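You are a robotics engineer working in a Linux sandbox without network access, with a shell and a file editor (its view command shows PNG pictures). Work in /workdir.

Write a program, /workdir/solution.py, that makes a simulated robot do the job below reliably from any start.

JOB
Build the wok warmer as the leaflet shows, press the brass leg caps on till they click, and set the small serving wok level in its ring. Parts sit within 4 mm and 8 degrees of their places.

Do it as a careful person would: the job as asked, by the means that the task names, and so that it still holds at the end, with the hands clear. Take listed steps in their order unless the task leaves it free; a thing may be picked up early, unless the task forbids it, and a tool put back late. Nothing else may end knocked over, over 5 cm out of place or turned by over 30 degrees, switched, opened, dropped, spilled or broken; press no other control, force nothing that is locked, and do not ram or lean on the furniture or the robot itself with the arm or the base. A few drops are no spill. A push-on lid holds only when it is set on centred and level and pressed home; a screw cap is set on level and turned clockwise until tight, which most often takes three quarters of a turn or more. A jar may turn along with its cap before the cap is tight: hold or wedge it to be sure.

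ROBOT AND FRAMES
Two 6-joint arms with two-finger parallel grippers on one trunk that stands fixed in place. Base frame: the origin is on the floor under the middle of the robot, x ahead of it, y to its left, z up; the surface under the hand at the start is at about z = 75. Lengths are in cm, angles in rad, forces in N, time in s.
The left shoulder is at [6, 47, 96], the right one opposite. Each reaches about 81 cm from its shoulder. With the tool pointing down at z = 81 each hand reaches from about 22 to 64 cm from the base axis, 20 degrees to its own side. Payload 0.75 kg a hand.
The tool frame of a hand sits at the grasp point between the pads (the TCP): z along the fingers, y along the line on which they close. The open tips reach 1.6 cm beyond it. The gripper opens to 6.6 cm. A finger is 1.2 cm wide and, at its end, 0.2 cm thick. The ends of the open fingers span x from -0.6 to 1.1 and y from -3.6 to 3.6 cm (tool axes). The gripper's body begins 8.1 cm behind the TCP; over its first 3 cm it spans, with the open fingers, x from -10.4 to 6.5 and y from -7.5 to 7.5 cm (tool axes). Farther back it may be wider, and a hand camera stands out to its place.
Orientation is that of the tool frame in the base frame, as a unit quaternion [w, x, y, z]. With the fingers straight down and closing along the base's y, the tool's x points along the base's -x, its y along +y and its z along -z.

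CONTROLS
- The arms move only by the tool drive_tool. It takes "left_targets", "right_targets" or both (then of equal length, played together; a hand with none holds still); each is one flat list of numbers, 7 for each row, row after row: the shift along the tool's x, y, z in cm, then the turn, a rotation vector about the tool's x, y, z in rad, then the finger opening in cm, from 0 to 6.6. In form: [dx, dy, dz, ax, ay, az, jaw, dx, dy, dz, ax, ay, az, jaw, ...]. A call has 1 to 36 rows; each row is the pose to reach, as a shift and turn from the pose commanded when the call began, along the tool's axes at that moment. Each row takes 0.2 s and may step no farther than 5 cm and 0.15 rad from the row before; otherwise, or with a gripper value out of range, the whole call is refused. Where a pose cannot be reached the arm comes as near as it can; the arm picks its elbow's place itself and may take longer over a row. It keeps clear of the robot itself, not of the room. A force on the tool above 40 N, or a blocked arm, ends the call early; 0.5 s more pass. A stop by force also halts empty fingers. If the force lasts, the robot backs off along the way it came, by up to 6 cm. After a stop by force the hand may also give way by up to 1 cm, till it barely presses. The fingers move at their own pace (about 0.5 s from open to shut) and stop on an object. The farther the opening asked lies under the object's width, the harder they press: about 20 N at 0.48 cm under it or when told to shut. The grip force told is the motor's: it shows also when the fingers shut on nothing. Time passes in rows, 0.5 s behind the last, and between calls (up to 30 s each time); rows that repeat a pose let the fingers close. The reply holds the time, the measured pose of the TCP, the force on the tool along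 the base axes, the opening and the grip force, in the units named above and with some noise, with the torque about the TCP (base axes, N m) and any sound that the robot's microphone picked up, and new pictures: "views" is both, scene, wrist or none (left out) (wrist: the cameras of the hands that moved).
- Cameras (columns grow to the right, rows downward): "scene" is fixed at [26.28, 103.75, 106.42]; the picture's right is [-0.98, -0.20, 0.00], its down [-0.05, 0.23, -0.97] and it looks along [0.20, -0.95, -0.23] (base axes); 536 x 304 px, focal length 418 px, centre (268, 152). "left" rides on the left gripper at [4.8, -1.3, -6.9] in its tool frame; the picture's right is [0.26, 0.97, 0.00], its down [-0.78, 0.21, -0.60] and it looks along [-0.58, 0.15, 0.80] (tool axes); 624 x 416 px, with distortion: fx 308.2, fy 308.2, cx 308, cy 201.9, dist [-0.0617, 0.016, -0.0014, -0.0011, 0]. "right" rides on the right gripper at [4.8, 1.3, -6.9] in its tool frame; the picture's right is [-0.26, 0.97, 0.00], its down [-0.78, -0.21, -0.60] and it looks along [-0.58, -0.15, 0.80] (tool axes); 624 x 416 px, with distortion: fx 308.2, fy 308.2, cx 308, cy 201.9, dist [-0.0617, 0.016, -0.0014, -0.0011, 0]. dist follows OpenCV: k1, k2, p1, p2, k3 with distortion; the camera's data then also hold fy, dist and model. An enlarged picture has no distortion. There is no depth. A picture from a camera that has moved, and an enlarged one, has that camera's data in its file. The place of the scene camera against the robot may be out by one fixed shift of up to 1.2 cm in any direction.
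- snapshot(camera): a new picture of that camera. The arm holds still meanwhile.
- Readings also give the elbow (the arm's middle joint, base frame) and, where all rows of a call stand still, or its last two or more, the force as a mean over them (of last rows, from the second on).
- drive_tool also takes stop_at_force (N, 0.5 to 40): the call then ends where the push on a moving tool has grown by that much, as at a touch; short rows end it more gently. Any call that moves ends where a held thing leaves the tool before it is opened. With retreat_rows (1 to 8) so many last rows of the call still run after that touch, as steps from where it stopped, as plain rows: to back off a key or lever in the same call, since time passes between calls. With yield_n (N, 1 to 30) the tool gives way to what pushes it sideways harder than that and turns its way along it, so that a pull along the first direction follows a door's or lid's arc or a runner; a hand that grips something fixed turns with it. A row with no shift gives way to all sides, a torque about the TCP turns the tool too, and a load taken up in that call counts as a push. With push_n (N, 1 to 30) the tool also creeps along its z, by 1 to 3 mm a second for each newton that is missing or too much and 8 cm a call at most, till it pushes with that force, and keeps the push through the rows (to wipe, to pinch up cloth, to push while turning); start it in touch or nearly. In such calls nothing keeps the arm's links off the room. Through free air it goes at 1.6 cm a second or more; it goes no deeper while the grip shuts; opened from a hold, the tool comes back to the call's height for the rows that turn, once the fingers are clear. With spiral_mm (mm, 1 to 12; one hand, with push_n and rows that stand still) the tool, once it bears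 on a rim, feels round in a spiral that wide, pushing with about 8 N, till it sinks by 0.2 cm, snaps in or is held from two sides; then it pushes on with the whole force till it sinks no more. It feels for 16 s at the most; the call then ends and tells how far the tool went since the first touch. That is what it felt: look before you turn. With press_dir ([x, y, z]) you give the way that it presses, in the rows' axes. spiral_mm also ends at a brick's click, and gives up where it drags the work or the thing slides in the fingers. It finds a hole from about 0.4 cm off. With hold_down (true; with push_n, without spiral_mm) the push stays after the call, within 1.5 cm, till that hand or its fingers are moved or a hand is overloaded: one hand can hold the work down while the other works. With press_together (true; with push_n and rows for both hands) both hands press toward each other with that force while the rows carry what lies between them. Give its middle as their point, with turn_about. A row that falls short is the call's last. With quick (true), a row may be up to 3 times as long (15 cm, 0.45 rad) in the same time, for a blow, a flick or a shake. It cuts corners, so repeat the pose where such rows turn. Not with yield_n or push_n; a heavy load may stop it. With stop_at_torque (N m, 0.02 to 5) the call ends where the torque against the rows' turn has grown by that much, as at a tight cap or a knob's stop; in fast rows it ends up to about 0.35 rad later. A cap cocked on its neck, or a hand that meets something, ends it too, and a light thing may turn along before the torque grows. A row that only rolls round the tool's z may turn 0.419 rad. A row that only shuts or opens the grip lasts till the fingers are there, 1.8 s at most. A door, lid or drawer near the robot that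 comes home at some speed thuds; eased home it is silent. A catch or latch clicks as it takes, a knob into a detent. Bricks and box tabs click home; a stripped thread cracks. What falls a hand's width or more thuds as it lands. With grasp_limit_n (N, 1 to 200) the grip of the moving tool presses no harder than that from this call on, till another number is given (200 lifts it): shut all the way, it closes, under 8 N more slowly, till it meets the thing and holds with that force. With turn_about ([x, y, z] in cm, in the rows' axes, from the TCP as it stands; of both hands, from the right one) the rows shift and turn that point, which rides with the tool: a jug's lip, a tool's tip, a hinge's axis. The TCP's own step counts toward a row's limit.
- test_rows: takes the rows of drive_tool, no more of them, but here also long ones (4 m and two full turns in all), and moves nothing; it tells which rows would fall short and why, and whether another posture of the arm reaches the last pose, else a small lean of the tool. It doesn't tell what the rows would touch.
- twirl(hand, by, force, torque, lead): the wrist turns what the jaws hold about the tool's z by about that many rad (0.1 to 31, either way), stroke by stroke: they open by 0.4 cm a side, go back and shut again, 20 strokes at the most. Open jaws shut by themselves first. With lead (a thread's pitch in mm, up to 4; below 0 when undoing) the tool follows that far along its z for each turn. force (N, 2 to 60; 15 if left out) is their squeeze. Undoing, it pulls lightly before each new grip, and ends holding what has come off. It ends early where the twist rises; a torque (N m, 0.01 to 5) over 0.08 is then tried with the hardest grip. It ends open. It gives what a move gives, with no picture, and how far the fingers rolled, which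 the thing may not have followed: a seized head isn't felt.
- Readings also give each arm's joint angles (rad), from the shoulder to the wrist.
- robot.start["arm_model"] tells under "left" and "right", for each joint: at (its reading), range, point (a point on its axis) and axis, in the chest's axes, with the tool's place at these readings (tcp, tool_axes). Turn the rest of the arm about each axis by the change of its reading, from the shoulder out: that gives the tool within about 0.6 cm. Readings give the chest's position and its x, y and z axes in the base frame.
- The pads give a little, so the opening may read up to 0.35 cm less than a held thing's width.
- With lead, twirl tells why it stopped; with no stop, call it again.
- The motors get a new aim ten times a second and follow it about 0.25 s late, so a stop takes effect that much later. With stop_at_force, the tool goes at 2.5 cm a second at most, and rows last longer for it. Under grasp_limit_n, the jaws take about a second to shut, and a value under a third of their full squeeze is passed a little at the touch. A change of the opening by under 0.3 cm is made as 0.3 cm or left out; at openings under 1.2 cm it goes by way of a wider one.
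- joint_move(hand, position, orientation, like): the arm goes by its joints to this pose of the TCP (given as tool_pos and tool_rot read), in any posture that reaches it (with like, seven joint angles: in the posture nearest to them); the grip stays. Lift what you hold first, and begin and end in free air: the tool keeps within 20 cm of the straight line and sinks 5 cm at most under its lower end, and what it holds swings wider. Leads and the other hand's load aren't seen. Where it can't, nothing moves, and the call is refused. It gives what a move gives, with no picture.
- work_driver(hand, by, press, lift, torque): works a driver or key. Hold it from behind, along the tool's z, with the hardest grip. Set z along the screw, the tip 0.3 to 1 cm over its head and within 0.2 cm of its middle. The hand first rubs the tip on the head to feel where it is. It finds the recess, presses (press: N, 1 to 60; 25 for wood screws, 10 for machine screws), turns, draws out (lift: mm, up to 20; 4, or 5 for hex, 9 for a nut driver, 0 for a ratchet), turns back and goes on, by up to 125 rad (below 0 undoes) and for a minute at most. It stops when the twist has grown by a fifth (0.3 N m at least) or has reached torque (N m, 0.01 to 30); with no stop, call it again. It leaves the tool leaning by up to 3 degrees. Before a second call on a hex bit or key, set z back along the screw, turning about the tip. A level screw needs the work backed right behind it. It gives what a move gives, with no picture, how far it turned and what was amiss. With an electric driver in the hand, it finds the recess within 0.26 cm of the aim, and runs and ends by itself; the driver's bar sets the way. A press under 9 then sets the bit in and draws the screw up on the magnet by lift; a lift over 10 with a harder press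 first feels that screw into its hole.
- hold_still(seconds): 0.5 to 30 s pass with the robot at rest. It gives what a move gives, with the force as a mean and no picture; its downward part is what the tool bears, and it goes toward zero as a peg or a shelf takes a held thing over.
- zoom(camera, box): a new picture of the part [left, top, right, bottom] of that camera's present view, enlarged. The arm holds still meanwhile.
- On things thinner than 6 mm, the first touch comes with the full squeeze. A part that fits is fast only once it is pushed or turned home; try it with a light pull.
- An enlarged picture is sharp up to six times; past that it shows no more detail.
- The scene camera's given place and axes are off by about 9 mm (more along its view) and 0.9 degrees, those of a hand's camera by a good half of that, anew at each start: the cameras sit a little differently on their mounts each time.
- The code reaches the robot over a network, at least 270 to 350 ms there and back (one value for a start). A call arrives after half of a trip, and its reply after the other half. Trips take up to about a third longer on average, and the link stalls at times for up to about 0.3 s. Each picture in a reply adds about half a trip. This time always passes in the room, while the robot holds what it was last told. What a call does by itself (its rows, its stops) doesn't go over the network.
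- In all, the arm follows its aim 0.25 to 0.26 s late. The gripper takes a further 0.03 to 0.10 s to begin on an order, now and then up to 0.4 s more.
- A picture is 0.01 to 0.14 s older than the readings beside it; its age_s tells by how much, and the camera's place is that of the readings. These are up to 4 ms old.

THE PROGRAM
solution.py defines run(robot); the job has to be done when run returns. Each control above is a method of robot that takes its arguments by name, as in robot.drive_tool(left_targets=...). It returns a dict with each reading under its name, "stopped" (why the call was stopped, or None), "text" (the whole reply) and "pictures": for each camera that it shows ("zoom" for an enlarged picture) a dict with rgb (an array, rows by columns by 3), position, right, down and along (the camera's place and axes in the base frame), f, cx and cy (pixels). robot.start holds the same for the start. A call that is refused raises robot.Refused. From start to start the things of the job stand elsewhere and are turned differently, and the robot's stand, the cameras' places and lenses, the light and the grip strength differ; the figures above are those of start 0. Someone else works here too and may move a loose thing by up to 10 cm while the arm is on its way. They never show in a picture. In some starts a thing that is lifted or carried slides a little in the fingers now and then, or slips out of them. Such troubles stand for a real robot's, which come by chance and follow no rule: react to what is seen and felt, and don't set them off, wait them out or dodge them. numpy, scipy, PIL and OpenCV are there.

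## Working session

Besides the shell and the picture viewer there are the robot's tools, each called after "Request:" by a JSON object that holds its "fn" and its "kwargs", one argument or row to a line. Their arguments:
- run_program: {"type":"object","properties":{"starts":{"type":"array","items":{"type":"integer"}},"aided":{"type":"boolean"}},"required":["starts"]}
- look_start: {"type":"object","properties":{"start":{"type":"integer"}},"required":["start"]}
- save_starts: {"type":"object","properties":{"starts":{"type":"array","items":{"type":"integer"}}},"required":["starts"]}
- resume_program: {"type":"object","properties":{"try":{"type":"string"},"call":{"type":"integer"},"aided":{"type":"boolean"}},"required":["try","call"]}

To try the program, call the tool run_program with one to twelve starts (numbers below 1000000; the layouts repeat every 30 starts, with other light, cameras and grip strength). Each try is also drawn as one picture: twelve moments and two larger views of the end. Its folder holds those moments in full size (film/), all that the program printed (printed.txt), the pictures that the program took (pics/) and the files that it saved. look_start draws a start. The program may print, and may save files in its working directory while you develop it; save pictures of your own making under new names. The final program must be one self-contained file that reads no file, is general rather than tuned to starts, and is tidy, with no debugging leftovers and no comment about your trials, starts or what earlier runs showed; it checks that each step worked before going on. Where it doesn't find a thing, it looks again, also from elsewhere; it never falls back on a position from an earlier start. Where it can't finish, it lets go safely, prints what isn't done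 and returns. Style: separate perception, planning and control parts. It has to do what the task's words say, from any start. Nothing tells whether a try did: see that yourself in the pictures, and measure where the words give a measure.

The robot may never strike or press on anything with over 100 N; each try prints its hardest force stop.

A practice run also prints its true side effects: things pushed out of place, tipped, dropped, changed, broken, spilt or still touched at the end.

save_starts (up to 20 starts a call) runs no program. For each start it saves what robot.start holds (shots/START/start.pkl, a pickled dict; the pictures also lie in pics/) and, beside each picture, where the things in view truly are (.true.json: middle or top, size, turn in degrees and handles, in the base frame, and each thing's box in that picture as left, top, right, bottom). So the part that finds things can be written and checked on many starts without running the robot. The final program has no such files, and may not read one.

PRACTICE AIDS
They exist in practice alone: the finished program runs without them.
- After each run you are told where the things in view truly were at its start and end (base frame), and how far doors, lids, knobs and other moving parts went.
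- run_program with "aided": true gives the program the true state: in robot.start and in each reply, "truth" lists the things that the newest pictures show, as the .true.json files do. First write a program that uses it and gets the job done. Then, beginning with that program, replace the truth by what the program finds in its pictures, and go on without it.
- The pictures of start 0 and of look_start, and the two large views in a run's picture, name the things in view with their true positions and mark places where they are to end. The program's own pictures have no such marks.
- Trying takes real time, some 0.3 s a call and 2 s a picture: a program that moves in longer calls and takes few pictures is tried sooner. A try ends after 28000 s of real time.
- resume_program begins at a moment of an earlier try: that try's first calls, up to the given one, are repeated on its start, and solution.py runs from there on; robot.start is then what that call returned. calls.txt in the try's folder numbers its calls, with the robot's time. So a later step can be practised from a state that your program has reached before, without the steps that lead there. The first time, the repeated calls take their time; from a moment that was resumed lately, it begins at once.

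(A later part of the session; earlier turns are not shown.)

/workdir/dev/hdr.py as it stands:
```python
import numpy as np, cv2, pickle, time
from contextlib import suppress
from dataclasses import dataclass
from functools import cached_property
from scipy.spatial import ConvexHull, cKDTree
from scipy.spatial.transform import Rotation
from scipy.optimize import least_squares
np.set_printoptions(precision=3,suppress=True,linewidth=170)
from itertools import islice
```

```bash
cd /workdir; cat src/80_worker.py src/90_job.py
```

```text
# ----------------------------------------------------------------------------
# Control: taking parts, setting them in, pressing caps and drawing the base
# ----------------------------------------------------------------------------

def fits_grip(arm, width):
    """Whether the fingers stand as they do on something this wide."""
    return max(width - 0.45, 0.08) < arm.opening < width + 0.3


def is_at(thing, place, height=0.33, slant=0.11):
    miss = difference(thing.pose, like(place.pose, thing.pose, thing.shape))
    return np.linalg.norm(miss[:2]) < 0.34 and -0.33 < miss[2] < height and np.linalg.norm(miss[3:]) < slant


class Worker:
    """Carries out the planner's moves, checking each of them."""

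    TIPS = np.array([Hand.TIP_X, 0.0, Hand.TIP_Z - 0.5])

    def __init__(self, rig, world, scout, inspector):
        self.rig, self.world, self.scout, self.inspector = rig, world, scout, inspector

    def enter(self, arm, T, way, least):
        """Takes the hand to a pose in the clear, at least so far from T along `way`; the other hand makes room if need be."""
        router = Router(self.world, arm)
        doorway = router.doorway(T, way, least)
        spare = min(balls_gap(arm_balls(arm.chain, q), router.other) for q in arm.chain.joints(np.array([T, doorway])))
        path = router.route(doorway) if spare > 3 else None
        if path:
            return arm.move(path)
        self.scout.park(self.rig.other(arm))
        self.scout.travel(arm, [Router(self.world, arm).doorway(T, way, least)])

    def leave(self, arm, way, least):
        arm.slide(Router(self.world, arm).doorway(arm.pose, way, least))

    def face(self, arm, T, opening):
        """Brings the open hand to just behind the pose T."""
        arm.jaw = opening
        self.enter(arm, T, -T[:3, 2], Options.BACK)
        arm.slide(T @ shift(z=-Options.BACK))

    def approach(self, arm, T):
        """Goes on to the pose T, carefully enough to tell if the fingers are held up."""
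        arm.slide(T @ shift(z=-2.4))
        arm.settle(T @ shift(z=-1.7), self.TIPS)
        arm.creep(T @ shift(z=-0.8), self.TIPS)
        if arm.settle(T, self.TIPS, within=0.22, blocked=0.7) > 0.45:
            self.leave(arm, -T[:3, 2], Options.BACK)
            raise Trouble("a finger has met something")

    def clasp(self, arm, T, grips):
        """Goes on to the pose T and shuts the hand."""
        self.approach(arm, raised(T, Grips.HOVER * grips.shallow))
        if grips.shallow:
            arm.push(raised(T, -0.15), -3 * UP)
        arm.grip(0)
        if not fits_grip(arm, grips.width):
            self.let_go(arm, grips.opening)
            raise Trouble("the fingers have shut on the wrong thing")

    def let_go(self, arm, opening):
        arm.relax()
        arm.grip(opening)
        self.world.hold = None
        self.leave(arm, -arm.pose[:3, 2], Options.BACK)

    def draw(self, drag):
        """Slides the base over the table by one of its sockets."""
        arm, base = drag.arm, self.world.base
        grip = inverse(base.pose) @ drag.start
        self.scout.park(self.rig.other(arm))
        self.face(arm, drag.start, SOCKET_GRIPS.opening)
        fit = self.world.fit_base(self.rig.look(arm), base.pose, freedom(0.3, 0.01))
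        if fit.support < 0.38:
            raise Lost(base)
        self.clasp(arm, fit.pose @ grip, SOCKET_GRIPS)
        origin, force, gone = arm.pose, 9.0, 0.0
        while gone < drag.length - 0.8 and force < 30 and arm.opening > 1.5:
            spin = turn_z(yaw_of(arm.pose) - yaw_of(origin))
            ahead = pose(origin[:3, 3] + (gone + 0.5) * drag.way, (spin @ origin)[:3, :3])
            if arm.push(ahead, force * drag.way):
                break
            step = (arm.pose[:3, 3] - origin[:3, 3]) @ drag.way - gone
            gone, force = gone + step, force + (2 if step < 0.7 else -1.5 if step > 1.5 else 0)
        self.world.place_base(pose((arm.pose - origin)[:3, 3] * (1, 1, 0)) @ base.pose)
        base.lost = True
        self.let_go(arm, SOCKET_GRIPS.opening)

    def meet(self, move):
        """Brings the hand before a part; gives the move's first tool pose as a look from there corrects it."""
        thing, believed = move.thing, move.thing.pose
        self.face(move.arm, move.start, move.grips.opening)
        self.inspector.inspect(move.arm, thing)
        return like(thing.pose, believed, thing.shape) @ inverse(believed) @ move.start

    def nudge(self, move):
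        """Strokes a part along, the fingertips following what they rest on up and down; they give up where it sticks."""
        arm, thing = move.arm, move.thing
        start = pose(self.meet(move)[:3, 3], move.start[:3, :3])
        force = -(5 if move.on_top else 2) * UP
        self.approach(arm, raised(start, 0.4 if move.on_top else Grips.HOVER))
        for T in [start, start, *straight(start, start @ inverse(move.start) @ move.end, 0.9)]:
            if move.on_top:
                T = raised(T, arm.pose[2, 3] - T[2, 3] - 0.1)
            if arm.push(T, force) or level_distance(arm.pose[:3, 3], T[:3, 3]) > 1.0:
                break
        thing.pose, thing.lost = pose((arm.pose - start)[:3, 3]) @ thing.pose, True
        arm.relax()
        self.leave(arm, UP, 3.0)

    def take(self, move):
        arm, thing, grips = move.arm, move.thing, move.grips
        start = self.meet(move)
        self.clasp(arm, start, grips)
        racked = thing.shape in (LEG, PLATE) and np.ptp(thing.cloud[:, 2]) > 5.4
        self.world.hold = Hold(arm, thing, grips, inverse(start) @ thing.pose, Place(thing.pose, 1.2 * racked))
        arm.slide(raised(arm.pose, 1.6), pace=0.15)
        self.leave(arm, UP, 1.5)

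    def feel(self):
        """Makes sure that the held part is still between the fingers."""
        hold = self.world.hold
        hold.follow()
        if not fits_grip(hold.arm, hold.grips.width):
            raise Trouble(f"the {hold.thing.shape.name} has slipped")

    def watch(self, place, anew):
        hold, end = self.world.hold, self.tool_at(place)
        self.inspector.watch(self.rig.other(hold.arm), hold.thing, end @ hold.in_hand, end, anew)

    def measure(self, place, looseness, thorough=False):
        """Finds out how the part sits in the hand. Over the base the other hand looks too; from two sides if `thorough`."""
        self.feel()
        hold = self.world.hold
        arm, thing, watcher = hold.arm, hold.thing, self.rig.other(hold.arm)
        earlier = []
        if thorough and place.base:
            earlier, then = [self.inspector.overview(watcher, thing)], arm.pose
            self.watch(place, anew=True)
        views = [self.rig.look(arm)]
        if place.base:
            views += [self.inspector.overview(watcher, thing)] + earlier
            self.inspector.anchor(views)
        for view in earlier:
            view.correct(arm.pose @ inverse(then))
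        hold.follow()
        twists = freedom((0.25, 0.2, 0.25), (0.03, 0.08, 0.03), arm.pose, pivot=apply(arm.pose, self.TIPS), origin=thing.pose[:3, 3])
        if self.inspector.gauge(thing, views, looseness * twists).support < 0.35:
            if place.base:
                raise Trouble(f"the {thing.shape.name} can't be made out in the hand")
            hold.follow()
        hold.in_hand = inverse(arm.pose) @ thing.pose

    def tool_at(self, place):
        """The tool pose that has the held part at its place; where room is short, the part may stay a little aslant."""
        hold = self.world.hold
        arm, thing, obstacles = hold.arm, hold.thing, self.world.obstacles(hold.thing)
        goal = like(place.pose, thing.pose, thing.shape)
        slant = np.cross(goal[:3, 2], thing.pose[:3, 2])
        slant *= min(1, min(0.12, 0.3 / thing.shape.size) / (np.linalg.norm(slant) + 1e-9))
        for share in (0, 0.5, 1):
            T = twisted(goal, np.r_[0, 0, 0, share * slant]) @ inverse(hold.in_hand)
            if arm.chain.slack(T) > -0.03 and obstacles.hand(T, arm.opening) > -0.1 - Grips.HOVER * hold.grips.shallow:
                return T
        raise Trouble(f"the {thing.shape.name} sits badly in the hand")

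    def lower(self, place, hover, heights=()):
        """Brings the part exactly to `hover` over its place, then down by steps; tells how high the hand stays."""
        hold, end = self.world.hold, self.tool_at(place)
        arm, point, lever = hold.arm, hold.in_hand[:3, 3], max(3.3, hold.thing.shape.size)
        if hover:
            arm.settle(raised(end, hover), point, lever)
        for height in heights:
            arm.creep(raised(end, height), point, lever, free=height > place.mouth)
        return (apply(arm.pose, point) - apply(end, point))[2]

    def line_up(self, place):
        """Brings the part to just over its place."""
        arm, end = self.world.hold.arm, self.tool_at(place)
        arm.slide(raised(end, max(arm.pose[2, 3] - end[2, 3], place.mouth + 1.8)))
        arm.slide(raised(end, place.mouth + 1.3))
        self.lower(place, place.mouth + 0.75)

    def thread(self, place):
        """Lowers the part a little way into its counterpart; tells whether all of its underside has gone in."""
        self.measure(place, 0.5, thorough=True)
        self.lower(place, place.mouth + 0.4, place.mouth + np.array([0.12, -0.2, -0.55]))
        self.measure(place, 0.4)
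        thing = self.world.hold.thing
        levels = apply(like(place.pose, thing.pose, thing.shape), thing.shape.cloud)[:, 2]
        to_go = (thing.cloud[:, 2] - levels)[levels < levels.min() + 0.05]
        return to_go.max() < place.mouth - 0.15 and is_at(thing, place, place.mouth)

    def seat(self, place):
        """Takes the part down the rest of the way; tells whether the hand got there. A cap slides down its pin by itself."""
        arm, end = self.world.hold.arm, self.tool_at(place)
        if self.world.hold.thing.shape is CAP and place.base:
            self.lower(place, None, [0.3])
            arm.relax()
            return self.lower(place, None) < 0.7
        height = self.lower(place, None, [-0.1])
        for force in (3, 7):
            if height > 0.12:
                arm.push(end, -force * UP)
                height = self.lower(place, None)
        return height < 0.3

    def lift(self, height):
        arm = self.world.hold.arm
        arm.relax()
        arm.slide(raised(arm.pose, height), pace=0.15)

    def insert(self, place):
        for _ in range(3):
            self.measure(place, 1.0)
            self.line_up(place)
            if self.thread(place) and self.seat(place):
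                return
            self.lift(place.mouth + 1.8 - self.lower(place, None))
        raise Trouble(f"the {self.world.hold.thing.shape.name} does not go in")

    def deliver(self, move):
        """Sets the held part down at the place of the move."""
        hold, place = self.world.hold, move.place
        arm, thing = hold.arm, hold.thing
        hold.deliveries += 1
        self.feel()
        self.enter(arm, move.end, UP, place.mouth + 2.5)
        self.feel()
        if place.base:
            self.watch(place, anew=False)
        if place.mouth:
            self.insert(place)
        else:
            self.line_up(place)
            self.lower(place, None, [0.3, -0.1])
        hold.follow()
        self.let_go(arm, hold.grips.release)

    def check(self, move, slant):
        """Makes sure that the part has stayed in its place without the hand."""
        thing = move.thing
        views = [self.rig.look(move.arm), self.inspector.overview(self.rig.other(move.arm), thing)]
        self.inspector.anchor(views)
        if self.inspector.gauge(thing, views, freedom(0.15, 0.03)).support < 0.4:
            raise Lost(thing)
        if not is_at(thing, move.place, slant=slant):
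            raise Trouble(f"the {thing.shape.name} has not stayed in its place")
        thing.pose, thing.mounted = like(move.place.pose, thing.pose, thing.shape), True

    def press(self, arm, T):
        """Presses down with the shut fingertips from the tool pose T, ever harder, until it clicks."""
        world, tip, clicks = self.world, np.array([Hand.TIP_X, 0.0, Hand.TIP_Z]), self.rig.clicks
        self.face(arm, T, 0.0)
        fit = world.fit_base(self.rig.look(arm), world.base.pose, Inspector.ASTRAY)
        if fit.support < 0.4:
            raise Lost(world.base)
        T = fit.pose @ inverse(world.base.pose) @ T
        arm.slide(raised(T, 1.3))
        arm.settle(raised(T, 0.7), tip)
        for height in (0.3, -0.1):
            arm.creep(raised(T, height), tip, free=False)
        target = apply(T, tip)
        for force in range(4, 29, 3):
            drift = apply(arm.pose, tip) - target
            if self.rig.clicks > clicks or np.linalg.norm(drift) > 0.8:
                break
            T = shift(-0.7 * drift[0], -0.7 * drift[1]) @ T
            if arm.push(T, -force * UP):
                break
        arm.relax()
        self.leave(arm, UP, 2.0)

    def back_off(self):
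        """Takes a hand that has run into trouble up into the clear. A part that has slipped is looked for along the way that it came."""
        hold = self.world.hold
        hold.follow()
        if fits_grip(hold.arm, hold.grips.width):
            hold.arm.relax()
            return self.leave(hold.arm, UP, 1.5)
        came = (hold.thing.pose - hold.origin.pose)[:3, 3] * (1, 1, 0)
        hold.thing.pose, hold.thing.lost = pose(-unit(came) * min(np.linalg.norm(came) / 2, 6)) @ hold.thing.pose, True
        self.let_go(hold.arm, hold.grips.opening)
# ----------------------------------------------------------------------------
# The job
# ----------------------------------------------------------------------------

class Unfinished(Exception):
    """A step has failed time after time."""


class Job:
    TRIES = 10

    def __init__(self, robot):
        self.rig, self.world = Rig(robot), World()
        self.scout = Scout(self.rig, self.world)
        self.inspector = Inspector(self.rig, self.world, self.scout)
        self.planner = Planner(self.rig, self.world)
        self.worker = Worker(self.rig, self.world, self.scout, self.inspector)
        self.setbacks = 0

    def persist(self, step, *arguments):
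        """Repeats a step until it has gone through, each time setting right first what the last try has left."""
        for self.setbacks in range(self.TRIES):
            try:
                self.set_right()
                return step(*arguments)
            except (Trouble, self.rig.robot.Refused) as trouble:
                reason = self.note(trouble)
        raise Unfinished(reason)

    def note(self, trouble):
        return str(trouble)

    def set_right(self):
        """Takes a loaded hand into the clear and finds what is lost."""
        world = self.world
        if world.hold:
            self.worker.back_off()
        if world.base and world.base.lost:
            self.calibrate(self.rig.other(world.hold.arm) if world.hold else self.inspector.nearest_arm(world.base.centre), 0)
        for thing in [thing for thing in world.things if thing.lost]:
            world.things.remove(thing)
            self.inspector.find(thing.shape, thing.centre, len(world.all_of(thing.shape)) + 1)

    def calibrate(self, arm, count):
        self.scout.park(self.rig.other(arm))
        self.scout.calibrate(arm, count)

    def survey(self):
        self.scout.park(self.rig.left)
        self.world.forget_parts()
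        views, centre = self.scout.survey(), self.world.boards[0].centre
        self.inspector.confirm(self.scout.search(CAP, views, centre[:2], PARTS_BOARD.half + 11, CAP.restings(), 6), 4, [])
        if len(self.world.all_of(CAP)) < 4:
            self.inspector.find(CAP, centre, 4)

    def bring_base_near(self):
        for _ in range(4):
            drag = self.planner.drag(self.setbacks)
            if drag is None or self.setbacks > 3:
                return
            self.worker.draw(drag)
            self.scout.seek_base(drag.arm)

    def get_ready(self):
        left, right = self.rig.arms
        for arm, count in ((left, 8), (right, 7), (left, 0)):
            self.persist(self.calibrate, arm, count)
        self.persist(self.survey)
        self.persist(self.bring_base_near)
        for arm, count in ((left, 0), (right, 4)):
            self.persist(self.calibrate, arm, count)

    def candidates(self, shape, place):
        """The loose parts that may go to a place, known well enough to be taken; one that lies there already comes first."""
        world = self.world
        if not world.loose(shape):
            self.inspector.find(shape, world.boards[shape in (RING, WOK)].centre, len(world.all_of(shape)) + 1)
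        for thing in world.loose(shape):
            if not thing.studied and (tilt_of(thing.pose) > 0.1 or shape is WOK) and not self.inspector.study(thing):
                raise Lost(thing)
        centre = apply(place.pose, shape.middle)
        return [thing for thing in world.loose(shape) if np.linalg.norm(thing.centre - centre) < 2.5] or world.loose(shape)

    def next_move(self, shape, place):
        """The cheapest move toward the place; stray parts are cleared away before those that are still in their racks."""
        things = self.candidates(shape, place)
        moves = [self.planner.transfer(thing, place, self.setbacks) for thing in things]
        if any(moves):
            return min(filter(None, moves), key=lambda move: (not move.thing.studied, move.cost))
        nudge = next(filter(None, map(self.planner.nudge, things)), None)
        if nudge:
            self.worker.nudge(nudge)
        for thing in things:
            thing.lost = True
        raise Trouble(f"no hand can bring a {shape.name} to its place")

    def mount(self, shape, place):
        for _ in range(3):
            hold = self.world.hold
            if hold:
                move = self.planner.outlet(hold, [place] * (hold.deliveries < 2))
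            else:
                move = self.next_move(shape, place)
                self.worker.take(move)
            self.worker.deliver(move)
            if move.place is place:
                self.worker.check(move, slant=0.11 if self.setbacks < 3 else 0.135)
                return move.thing
        raise Trouble(f"the {shape.name} gets no nearer to its place")

    def press(self, cap, clicks):
        self.worker.press(*self.planner.press(cap, self.setbacks))
        if self.rig.clicks == clicks:
            raise Trouble("a cap has not clicked")

    def build(self):
        for shape in DESIGN:
            for place in self.planner.places(shape):
                if self.planner.is_vacant(place, shape):
                    clicks = self.rig.clicks
                    thing = self.persist(self.mount, shape, place)
                    if shape is CAP:
                        self.persist(self.press, thing, clicks)

    def finish(self):
        """Puts down what a hand still holds, and takes both hands away."""
        for _ in range(3):
            with suppress(Trouble, self.rig.robot.Refused):
                if self.world.hold:
                    self.worker.back_off()
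                if self.world.hold:
                    self.worker.deliver(self.planner.outlet(self.world.hold, []))
                for arm in self.rig.arms:
                    self.scout.park(arm)
                return

    def undone(self):
        missing = {shape: len(poses) - sum(thing.mounted for thing in self.world.all_of(shape)) for shape, (_, poses) in DESIGN.items()}
        return ", ".join(f"{shape.name} ({count})" for shape, count in missing.items() if count)


def run(robot):
    job = Job(robot)
    try:
        job.get_ready()
        job.build()
    except Unfinished as reason:
        print(f"Not finished, because {reason}. Not mounted: {job.undone()}.")
    job.finish()
```

```bash
cd /workdir/dev; cat t3.py; echo ------; cat chaos.py; echo -----; cat mk.py; echo ----; cat lt.py; echo ---; cat lg.sh sq.sh
```

```text
_trace(Calibration,'add',lambda r,s,c,q,f:'%s surprise %.1f sup %.2f seen %.2f base %s'%(c.side,r,f.support,f.seen,_p(s.base_pose())))
_trace(Rig,'look'); _trace(Rig,'enlarge')
def _world(w): return dict(things=[(_NAMES[id(t.shape)],t.pose,t.mounted) for t in w.things],boards=[b.pose for b in w.boards],clutter=w.clutter,front=w.front,back=w.back,right=w.right,left=w.left)
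def _d(a,b): d=difference(a,b); return np.r_[d[:3],np.degrees(d[3:])]
_CTX=dict(fits=None,place=None)
_fit_shape=fit_shape
def fit_shape(shape,views,guess,twists,solids=()):
    f=_fit_shape(shape,views,guess,twists,solids)
    if _CTX['fits'] is not None: _CTX['fits'].append((shape,views,guess,twists,f))
    return f
def _true(th):
    c=[t for t in _STATE['truth'] or [] if isinstance(t,dict) and t['name'].endswith(th.shape.name.split()[-1])]
    if not c: return ''
    t=min(c,key=lambda t:np.linalg.norm(t['centre']-th.centre)); return ' TRUE d%s tilt %s'%(np.round(th.centre-t['centre'],1),t['tilt'])
def _fits(owner,name):
    f0=getattr(owner,name)
    def g(s,*a,**k):
        _CTX['fits']=[]; th=([x for x in a if isinstance(x,Thing)]+[s.world.base])[0]; was=th.pose
        try: return f0(s,*a,**k)
        finally:
            F=_CTX['fits']; _CTX['fits']=None
            if name=='study': F=sorted(F,key=lambda x:-x[4].support-0.2*np.log(x[4].count))[:1]
            if name!='anchor': _log(name,world=_world(s.world),index=s.world.things.index(th),fits=[dict(views=v,guess=g_,twists=tw,pose=f.pose,support=f.support) for sh,v,g_,tw,f in F[:1]])
            if name=='anchor': _CTX['anchor']=' '.join('%.2f/%d%s'%(f.support,f.count,_d(f.pose,was)[[0,1,2,5]]) for *_,f in F)+(' BASE MOVED' if th.pose is not was else '')
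            else:
                extra='off place %s'%_d(th.pose,like(_CTX['place'].pose,th.pose,th.shape)) if name=='gauge' and _CTX['place'] else _p(th.pose)+_true(th)
                _say(' ',name,*['%.2f'%f.support for *_,f in F],'moved',_d(th.pose,was),extra,'|',_CTX.pop('anchor',''))
    setattr(owner,name,g)
for _n in('inspect','study','gauge','anchor'): _fits(Inspector,_n)
def _before(owner,name,show):
    f0=getattr(owner,name)
    def g(*a,**k): show(*a,**k); return f0(*a,**k)
    setattr(owner,name,g)
def _take(s,m): _log('take',world=_world(s.world),index=s.world.things.index(m.thing),start=m.start,end=m.end,side=m.arm.side); _say('TAKE',m.thing.shape.name,m.arm.side,_p(m.thing.pose),'pitch %.0f/%.0f cost %.1f'%(180-np.degrees(tilt_of(m.start)),180-np.degrees(tilt_of(m.end)),m.cost)+' shallow'*m.grips.shallow,'to',_p(m.place.pose))
_before(Worker,'take',_take)
_before(Worker,'deliver',lambda s,m:(_CTX.update(place=m.place),s.world.hold.deliveries and _say('AGAIN to',_p(m.place.pose))))
_before(Worker,'nudge',lambda s,m:_say('NUDGE',m.arm.side,m.start[:3,3],m.end[:3,3]))
_before(Worker,'draw',lambda s,d:_say('DRAW',d.arm.side,d.way,d.length))
_before(Inspector,'find',lambda s,sh,n,c:_say('FIND',sh.name,n,c))
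def _confirm(s,shape,views,near,reach,restings,count):
    _log('confirm',world=_world(s.world),shape=shape,views=views,near=near,reach=reach,restings=len(restings),count=count,truth=_STATE.get('all'))
_before(Inspector,'confirm',_confirm)
_trace(Scout,'search',lambda r,s,sh,v,c,re,rs,n=1:'-' if isinstance(sh,Board) else '%s %d %s'%(sh.name,len(rs),' '.join('%s t%.0f%s'%(t.centre.round(1),np.degrees(tilt_of(t.pose)),_true(t)) for t in r)),keep=False)
_trace(Planner,'transfer',lambda r,s,t,g,n=0:'-' if r and r.cost<20 else 'detour' if r else (_log('noplan',world=_world(s.world),index=s.world.things.index(t),goal=g.local),'none')[1],keep=False)
_before(Job,'note',lambda s,t:_say('TROUBLE',t,'|',*['%s:%d'%(f.name,f.lineno) for f in traceback.extract_tb(t.__traceback__) if f.name!='g'][-4:]))
_trace(Worker,'clasp',lambda r,s,a,T,g:'width %.2f off %s'%(a.opening,_d(a.pose,T)),keep=False)
_trace(Worker,'seat',lambda r,s,p:'%s hand off %s force %s'%(r,_off(s,p),s.world.hold.arm.force),keep=False)
_trace(Worker,'thread',lambda r,s,p:r,keep=False)
_trace(Worker,'lower',lambda r,s,p,h,hs=():'hand off %s'%_off(s,p) if len(hs)>1 else '-',keep=False)
def _off(s,p): h=s.world.hold; T=h.arm.pose@h.in_hand; return _d(T,like(p.pose,T,h.thing.shape))
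_before(Worker,'press',lambda s,a,T:_say('PRESS',a.side,'pitch %.0f'%(180-np.degrees(tilt_of(T)))))
_trace(Arm,'push',lambda r,s,T,f:'-' if f[2]==0 or s.opening>0.1 else '%s tip %s force %s'%(f[2],apply(s.pose,[.35,0,1.63]),s.force),keep=False)
_trace(Job,'survey',lambda r,s:(_log('world',**_world(s.world)),len(s.world.things))[1],keep=False)
def _save(job,name):
    c=job.scout.calibration
    pickle.dump(dict(world=_world(job.world),studied=[t.studied for t in job.world.things],cal=(c.state,c.prior,c.covariance,[(s[0].side,*s[1:]) for s in c.sightings]),
        arms=[(a.aim,a.way,a.jaw,a.chain.given_mount,a.chain.shoulder) for a in job.rig.arms],relief=job.scout.relief,start=_plain({k:v for k,v in job.rig.robot.start.items() if k!='truth'})),open(name,'wb'))
def _load(robot,name):
    S=pickle.load(open(name,'rb'));now=robot.start;robot.start=S['start']
    for p in robot.start['pictures'].values(): p['rgb']=np.zeros((416,624,3),np.uint8)
    job=Job(robot);w=job.world;W=S['world'];G=globals()
    w.things=[Thing(G[n],T,m,st) for (n,T,m),st in zip(W['things'],S['studied'])];w.base=w.things[0];w.boards=[Thing(b,T) for b,T in zip((PARTS_BOARD,WOK_BOARD),W['boards'])]
    for k in('clutter','front','back','right','left'): setattr(w,k,W[k])
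    w.unknown_top=TABLE;c=job.scout.calibration;c.state,c.prior,c.covariance=S['cal'][:3];c.sightings=[(getattr(job.rig,s[0]).chain,*s[1:]) for s in S['cal'][3]];job.scout.relief=S['relief']
    for k,(a,v) in enumerate(zip(job.rig.arms,S['arms'])): a.aim,a.way,a.jaw=v[:3];a.chain.set_errors(c.state[18*k:18*k+18]);a.read(now)
    return job
def _mark(s,shape,place):
    if not s.world.hold: _save(s,'state_%d.pkl'%_STATE['n']); _say('STATE',shape.name)
_before(Job,'mount',_mark)
_RESUME=None
def run(robot):
    robot=_Recorder(robot); note='done'
    job=_load(robot,_RESUME) if _RESUME else Job(robot)
    try:
        if not _RESUME: job.get_ready()
        job.build(); job.finish()
    except Exception: note=traceback.format_exc()[-200:]; _say(traceback.format_exc())
    _log('end',world=_world(job.world))
    print(note,sum(t.mounted for t in job.world.things),'cpu %.0f'%time.process_time())
------
# ---- chaos: drops parts on the way ----
_CH=dict(rows=None,todo=False,p={HOLDER:.35,CELL:.35,COLLAR:.5,PLATE:.6,LEG:.5,RING:.7,CAP:.5,WOK:.3},rng=None,job=None)
def _arm_chaos(s,arm,way,least):
    h=s.world.hold
    if h and _CH['todo']: _CH.update(todo=False,rows=int(_CH['rng'].integers(0,11)),side=arm.side,width=arm.opening)
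_before(Worker,'leave',_arm_chaos)
_call=Rig.call
def _chaos_call(s,name,**a):
    key=_CH.get('side','')+'_targets'
    if _CH['rows'] is None or name!='drive_tool' or key not in a or not _CH['job'].world.hold: return _call(s,name,**a)
    R=np.reshape(a[key],(-1,7));k=_CH['rows']
    if k>=len(R)-1 and len(R)<5: _CH['rows']=max(k-len(R),0); return _call(s,name,**a)
    k=max(min(k,len(R)-2),0);_CH['rows']=None
    R=R[:k+4].copy();R[k:,6]=min(_CH['width']+.6,6.6)
    _call(s,name,**{key:R.ravel().tolist()});r=_call(s,name,**{key:[0.]*7})
    _say('CHAOS drop at row',k,'hand',r[_CH['side']+'_tool_pos']);r['stopped']='chaos';return r
Rig.call=_chaos_call
def _build(self):
    _CH['job']=self;_CH['rng']=np.random.default_rng(int(abs(self.world.base.pose[0,3])*1000));fails=[]
    for shape in DESIGN:
        for place in self.planner.places(shape):
            if not self.planner.is_vacant(place,shape): continue
            if shape is CAP and all(level_distance(place.pose[:3,3],t.centre)>1 for t in self.world.all_of(LEG)): continue
            if shape in(CAP,WOK) and 'wok ring' in fails or shape is RING and fails.count('leg')>1 or shape in(CELL,COLLAR) and fails: continue
            _CH['todo']=drop=_CH['rng'].random()<_CH['p'][shape];clicks=self.rig.clicks;t0=_STATE['t']
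            try:
                thing=self.persist(self.mount,shape,place)
                if shape is CAP: self.persist(self.press,thing,clicks)
                if drop: _say('RESULT ok',shape.name,self.setbacks,'%.0f s'%(_STATE['t']-t0))
            except Unfinished as e:
                _say('RESULT FAILED',shape.name,e);fails.append(shape.name);_CH.update(todo=False,rows=None);self.finish()
                self.world.things=[t for t in self.world.things if not t.lost or t.shape is BASE]
                stray=[t for t in self.world.loose(shape) if t.studied and shape is not CAP or t is _CH.get('last')]
                for t in stray: t.mounted=True
                if not stray: self.world.things.append(Thing(shape,shift(0,0,0),True))
    print('fails',fails)
Job.build=_build
_before(Inspector,'study',lambda s,t:_CH.update(last=t))
-----
import sys,glob
parts=[open(f).read().strip('\n') for f in sorted(glob.glob('/workdir/src/*.py'))]
if len(sys.argv)>1: parts+=[open('/workdir/dev/'+f).read() for f in ['tail.py']+sys.argv[1:2]]+sys.argv[2:]
s='\n\n\n'.join(parts).rstrip('\n')+'\n'
compile(s,'solution.py','exec'); open('/workdir/solution.py','w').write(s); print(len(s.splitlines()),'lines')
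----
exec(open('/workdir/dev/lib.py').read())
import pickle
def cases(shape_name,starts=range(42,50),run=25,first=True):
    for s in starts:
        d=rundir(run,s);last=None
        for k,n,e in events(d,'confirm'):
            if e['shape']['name']!=shape_name or len(e['views'])!=4: continue
            key=e['views'][0]['meta']['index']
            if key==last: continue
            last=key
            yield s,n,d,e
def missing(e,w,shape):
    T=[t for t in e['truth'] if t['name'].endswith(shape.name.split()[-1])]
    T=sorted(T,key=lambda t:-t['n'])[:len(DESIGN[shape][1])]
    return [t for t in T if all(np.linalg.norm(o.centre-t['centre'])>1.2 for o in w.all_of(shape))]
def ghosts(e,w,shape):
    T=[t for t in e['truth'] if t['name'].endswith(shape.name.split()[-1])]
    return [o for o in w.all_of(shape) if all(np.linalg.norm(o.centre-t['centre'])>1.2 for t in T)]
if __name__=='__main__':
    shape=globals()[sys.argv[1]]
    for s,n,d,e in cases(sys.argv[1]):
        w=world_of(e['world']);M=missing(e,w,shape)
        print(s,n,e['near'][:2].round(),'gh',len(ghosts(e,w,shape)),[(np.round(t['centre'],1).tolist(),t['tilt']) for t in M])
    print(M[:1])
---
#!/bin/bash
# usage: lg.sh RUN START [grep pattern]
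sed 's/ cpu.*//; s/  */ /g; s/\[ /[/g' /workdir/runs/$(printf %03d $((10#$1)))_start$2/log.txt | grep -E "^\[" | grep -E "${3:-.}" | cut -c1-${4:-175}
#!/bin/bash
./sp.sh $1 $2 $3 $4 400 | grep -vE "STATE|\] add |TEXT|thread True|\] lower|\(chaos\)|STOPPED|\] push" | sed -E 's/ [0-9]+s\]/]/; s/ moved \[[^]]*\]//; s/ y-?[0-9.]+//g; s/(\.[0-9])[0-9]/\1/g; s/ to \[.*\] t/ to t/' | cut -c1-${5:-150}
```

```bash
cd /workdir/dev; cat tail.py | head -80; cat lib.py; ls -t | head -20
```

```text
# ---- development harness ----
import pickle,time,traceback,sys,os
np.set_printoptions(precision=2,suppress=True,linewidth=190)
cv2.setNumThreads(1)
_LOG=open('log.pkl','wb'); _TXT=open('log.txt','w'); _STATE=dict(n=0,pic=0,t=0.,truth=None)
_NAMES={id(v):k for k,v in list(globals().items()) if isinstance(v,Shape)}
_SOLIDS={id(h):('hand',i) for i,h in enumerate([Hand.FINGER,*Hand.BODY,Hand.CAMERA])}
for _k,_v in list(globals().items()):
    if isinstance(_v,Shape):
        for _i,(_p,_s) in enumerate(_v.solids): _SOLIDS[id(_s)]=(_k,_i)
def _plain(o):
    if isinstance(o,Shape): return {'@':'shape','name':_NAMES.get(id(o))}
    if isinstance(o,(Hull,Lathe)): return {'@':'solid','key':_SOLIDS.get(id(o))}
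    if isinstance(o,View): return {'@':'view','meta':o.meta,'camera':o.camera.copy(),'hands':_plain(o.hands),'margin':o.margin,'play':o.play}
    if isinstance(o,Arm): return {'@':'arm','side':o.side}
    if isinstance(o,Kinematics): return {'@':'chain','side':o.side}
    if hasattr(o,'__dataclass_fields__'): return {'@':'data','cls':type(o).__name__,'fields':{k:_plain(getattr(o,k)) for k in o.__dataclass_fields__}}
    if isinstance(o,dict): return {k:_plain(v) for k,v in o.items() if k!='rgb'}
    if isinstance(o,(list,tuple)): return [_plain(v) for v in o]
    if o is None or isinstance(o,(np.ndarray,np.generic,str,int,float,bool)): return o
    return repr(type(o))
def _log(kind,**d): pickle.dump((kind,_STATE['n'],_plain(d)),_LOG); _LOG.flush()
def _say(*a): print('[%d %.0fs]'%(_STATE['n'],_STATE['t']),*a,file=_TXT,flush=True)
_view_init=View.__init__
def _init(self,picture,*a,**k): _view_init(self,picture,*a,**k); self.meta={k:v for k,v in picture.items() if k!='rgb'}
View.__init__=_init
class _Recorder:
    def __init__(s,robot):
        s.robot,s.start,s.Refused=robot,robot.start,robot.Refused
        for c,p in s.start.get('pictures',{}).items(): p['index'],p['name']=-1,c
        _log('start',reply=s.start)
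    def __getattr__(s,name):
        def call(**a):
            w0=time.time()
            try: r=getattr(s.robot,name)(**a); r['wall']=time.time()-w0
            except s.Refused as e: _log('refused',name=name,args=a,why=str(e)); _say('REFUSED',name,e); raise
            _STATE['n']+=1; _STATE['t']=r.get('t',_STATE['t'])
            for c,p in r.get('pictures',{}).items(): p['index'],p['name']=_STATE['pic'],c; _STATE['pic']+=1
            if r.get('pictures') and 'truth' in r:
                tr=r['truth']['things'] if isinstance(r['truth'],dict) else r['truth']
                old=[t for t in _STATE['truth'] or [] if all(t['name']!=u['name'] or np.linalg.norm(np.subtract(t['centre'],u['centre']))>1.2 for u in tr) and _STATE['n']-t['n']<30]
                _STATE['all']=_STATE['truth']=[dict(t,n=_STATE['n']) for t in tr]+old
            if r.get('stopped') or 'out of reach' in r['text']: _say('STOPPED',r.get('stopped'),r['text'][-200:].replace('\n',' '))
            for l in r['text'].splitlines():
                if not l.startswith(('left','right','t:','chest','stop')) and name!='zoom': _say('TEXT',l)
            _log('call',name=name,args=a,reply=r); return r
        return call
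def _trace(owner,name,show=None,keep=True):
    f=getattr(owner,name) if owner else globals()[name]
    def g(*a,**k):
        t=time.process_time(); r=f(*a,**k)
        if keep: _log(name,args=a[1:] if owner else a,kw=k,result=r)
        if show and (x:=str(show(r,*a,**k)))!='-': _say(name,x,'cpu %.1f'%(time.process_time()-t))
        return r
    setattr(owner,name,g) if owner else globals().__setitem__(name,g)
def _p(T): return 'xyz %s tilt %.1f yaw %.1f'%(T[:3,3],np.degrees(tilt_of(T)),np.degrees(yaw_of(T)))
import glob,sys,os
exec(open('/workdir/dev/hdr.py').read())
for _f in sorted(glob.glob('/workdir/src/[1-9]*.py')): exec(compile(open(_f).read(),_f,'exec'))
def overlay(view,items,scale=1,crop=None,gamma=.7,solids=()):
    im=(255*(view.rgb/255.)**gamma).astype(np.uint8);o=np.zeros(2)
    if crop is not None:
        P=np.vstack([view.project(apply(T,s.outline(apply(inverse(T),view.eye))[:,:3])) for s,T in items[:1]])
        c=(P.max(0)+P.min(0))/2;h=(P.max(0)-P.min(0)).max()*.6+4;scale=crop/2/h;o=c-h;size=(crop,crop)
    else: size=tuple((view.size*scale).astype(int))
    im=cv2.warpAffine(im,np.array([[scale,0,-o[0]*scale],[0,scale,-o[1]*scale]]),size,flags=cv2.INTER_CUBIC)
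    for k,(s,T) in enumerate(items):
        X=apply(T,s.outline(apply(inverse(T),view.eye))[:,:3]);X=X[view.shows(X,solids)]
        for u in (view.project(X)-o)*scale: cv2.circle(im,tuple(np.round(u*8).astype(int)),8,[(255,0,0),(0,255,0),(0,255,255)][k%3],-1,cv2.LINE_AA,3)
    return im
def sheet(ims,cols,name='/workdir/m.png',labels=None):
    h=max(i.shape[0] for i in ims);w=max(i.shape[1] for i in ims);M=np.zeros((-(-len(ims)//cols)*h,cols*w,3),np.uint8)
    for k,i in enumerate(ims):
        r,c=divmod(k,cols);M[r*h:r*h+i.shape[0],c*w:c*w+i.shape[1]]=i
        if labels: cv2.putText(M,str(labels[k]),(c*w+3,r*h+13),0,.45,(255,255,0),1)
    cv2.imwrite(name,M[...,::-1])
def old_view(e):
    hands=[]
    for side,T in e['tools'].items():
        hands+=moved(e['T']@inverse(e['mount']),Hand.fingers(e['widths'][side])) if side==e['side'] else moved(T,Hand.solids(e['widths'][side]))
    return View(e['pic'],e['T'],hands)
def load(run): return pickle.load(open(glob.glob('/workdir/runs/%s*'%run)[0]+'/log.pkl','rb'))
import json,functools
def rundir(run,start=None): return sorted(glob.glob('/workdir/runs/%03d_start%s'%(int(run),'*' if start is None else start)))[0]
@functools.lru_cache(None)
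def _picfiles(d): return [f for f in sorted(glob.glob(d+'/pics/*.png'),key=lambda f:int(os.path.basename(f).split('_')[0])) if not os.path.basename(f).startswith('000_')][0 if glob.glob(d+'/pics/000_*') else 1:]
def picture(d,meta):
    f=d+'/pics/000_%s.png'%meta['name'] if meta['index']<0 else _picfiles(d)[meta['index']]
    assert meta['name'] in os.path.basename(f),(f,meta['name'])
    return dict(meta,rgb=np.ascontiguousarray(cv2.imread(f)[...,::-1]))
def restore(d,o):
    if isinstance(o,list): return [restore(d,v) for v in o]
    if not isinstance(o,dict): return o
    k=o.get('@')
    if k=='shape': return globals().get(o['name'])
    if k=='solid':
        if o['key'] is None: return None
        n,i=o['key']; return [Hand.FINGER,*Hand.BODY,Hand.CAMERA][i] if n=='hand' else globals()[n].solids[i][1]
    if k=='view':
        h=restore(d,o['hands']); v=View(picture(d,o['meta']),o['camera'],h[:2],h[2:],o['margin']); v.meta=o['meta']; v.play=o.get('play',v.play); return v
    if k=='data': return globals()[o['cls']](**restore(d,o['fields']))
    return {a:restore(d,b) for a,b in o.items()}
def events(d,*kinds):
    out=[]
    with open(d+'/log.pkl','rb') as f:
        while True:
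            try: e=pickle.load(f)
            except (EOFError,pickle.UnpicklingError): return out
            if not kinds or e[0] in kinds: out.append(e)
def P(T): return 'xyz %s tilt %.1f yaw %.1f'%(T[:3,3].round(2),np.degrees(tilt_of(T)),np.degrees(yaw_of(T)))
def world_of(W):
    w=World();G=globals();w.things=[Thing(G[n],T,m) for n,T,m in W['things']];w.base=w.things[0]
    w.boards=[Thing(b,T) for b,T in zip((PARTS_BOARD,WOK_BOARD),W['boards'])];w.clutter,w.front,w.back,w.unknown_top=W['clutter'],W['front'],W['back'],TABLE
    w.right,w.left=W.get('right',-65),W.get('left',65)
    return w
def gauges(d,kind='gauge',only=None):
    for e in events(d,kind):
        if only is None or e[1] in only:
            g=restore(d,e[2]);w=world_of(g['world']);yield e[1],w,w.things[g['index']],g['fits']
def crop(im,view,centre,half,size):
    c=view.project(centre);h=half*view.focal/np.linalg.norm(centre-view.eye);k=size/2/h
    return cv2.warpAffine(im,np.array([[k,0,size/2-c[0]*k],[0,k,size/2-c[1]*k]]),(size,size),flags=cv2.INTER_CUBIC),lambda u:(u-c)*k+size/2
def marked(view,items,centre,half,size,gamma=.7):
    """items: (shape, pose, solids); matched edge points green, others red"""
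    im,f=crop((255*(view.rgb/255.)**gamma).astype(np.uint8),view,centre,half,size)
    for k,(s,T,sol) in enumerate(items):
        m=Matches(s,T,freedom(.01,.001),1,view,sol)
        if not len(m.pixels): continue
        c=(m.strengths*np.exp(-.5*(m.offsets/m.tolerance[:,None])**2)).max(1)
        for u,v in zip(f(m.pixels),c): cv2.circle(im,tuple(np.round(u*8).astype(int)),8,((0,255,0),(0,255,255))[k%2] if v>.4 else ((255,0,0),(255,0,255))[k%2],-1,cv2.LINE_AA,3)
    return im
_t.py
_e.py
_u.py
np.py
ed.py
lt.py
sq.sh
st.py
pl3.py
t3.py
t4.py
chaos.py
tail.py
rx.py
pv.py
sp.sh
cl.py
hdr.py
w2.py
w1.py
```

```bash
cd /workdir/dev; cat _t.py; echo ----; cat ed.py
```

```text
exec(open('/workdir/dev/lt.py').read().rsplit("\nif __name__",1)[0])
import time
class S(Scout):
    def __init__(s,w): s.world=w
_su=suspect
def suspect(*a):
    r=_su(*a);print('   peaks',*['%.2f(%.0f,%.0f,%.0f)'%(s,*apply(p[0],a[0].middle)) for s,p in r]);return r
d=rundir(25,45)
n,e=[(n,e) for k,n,e in events(d,'confirm') if e['shape']['name']=='RING' and n==812][0]
w=world_of(e['world']);V=restore(d,e['views']);sc=S(w)
for tint in(DARK,ANY):
    RING.tint=tint;t0=time.time()
    for t in sc.search_perches(RING,V,e['near'],3,[]): print(P(t.pose),'%.0fs'%(time.time()-t0))
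----
def sub(p,*pairs):
    p='/workdir/'+(p if '/' in p else 'src/'+p);s=open(p).read()
    for a,b in zip(pairs[::2],pairs[1::2]):
        assert s.count(a)==1,(p,s.count(a),a)
        s=s.replace(a,b)
    open(p,'w').write(s)
def between(p,a,b,new):
    p='/workdir/'+(p if '/' in p else 'src/'+p);s=open(p).read();i=s.index(a);j=len(s) if b is None else s.index(b,i)
    open(p,'w').write(s[:i]+new+s[j:])
```

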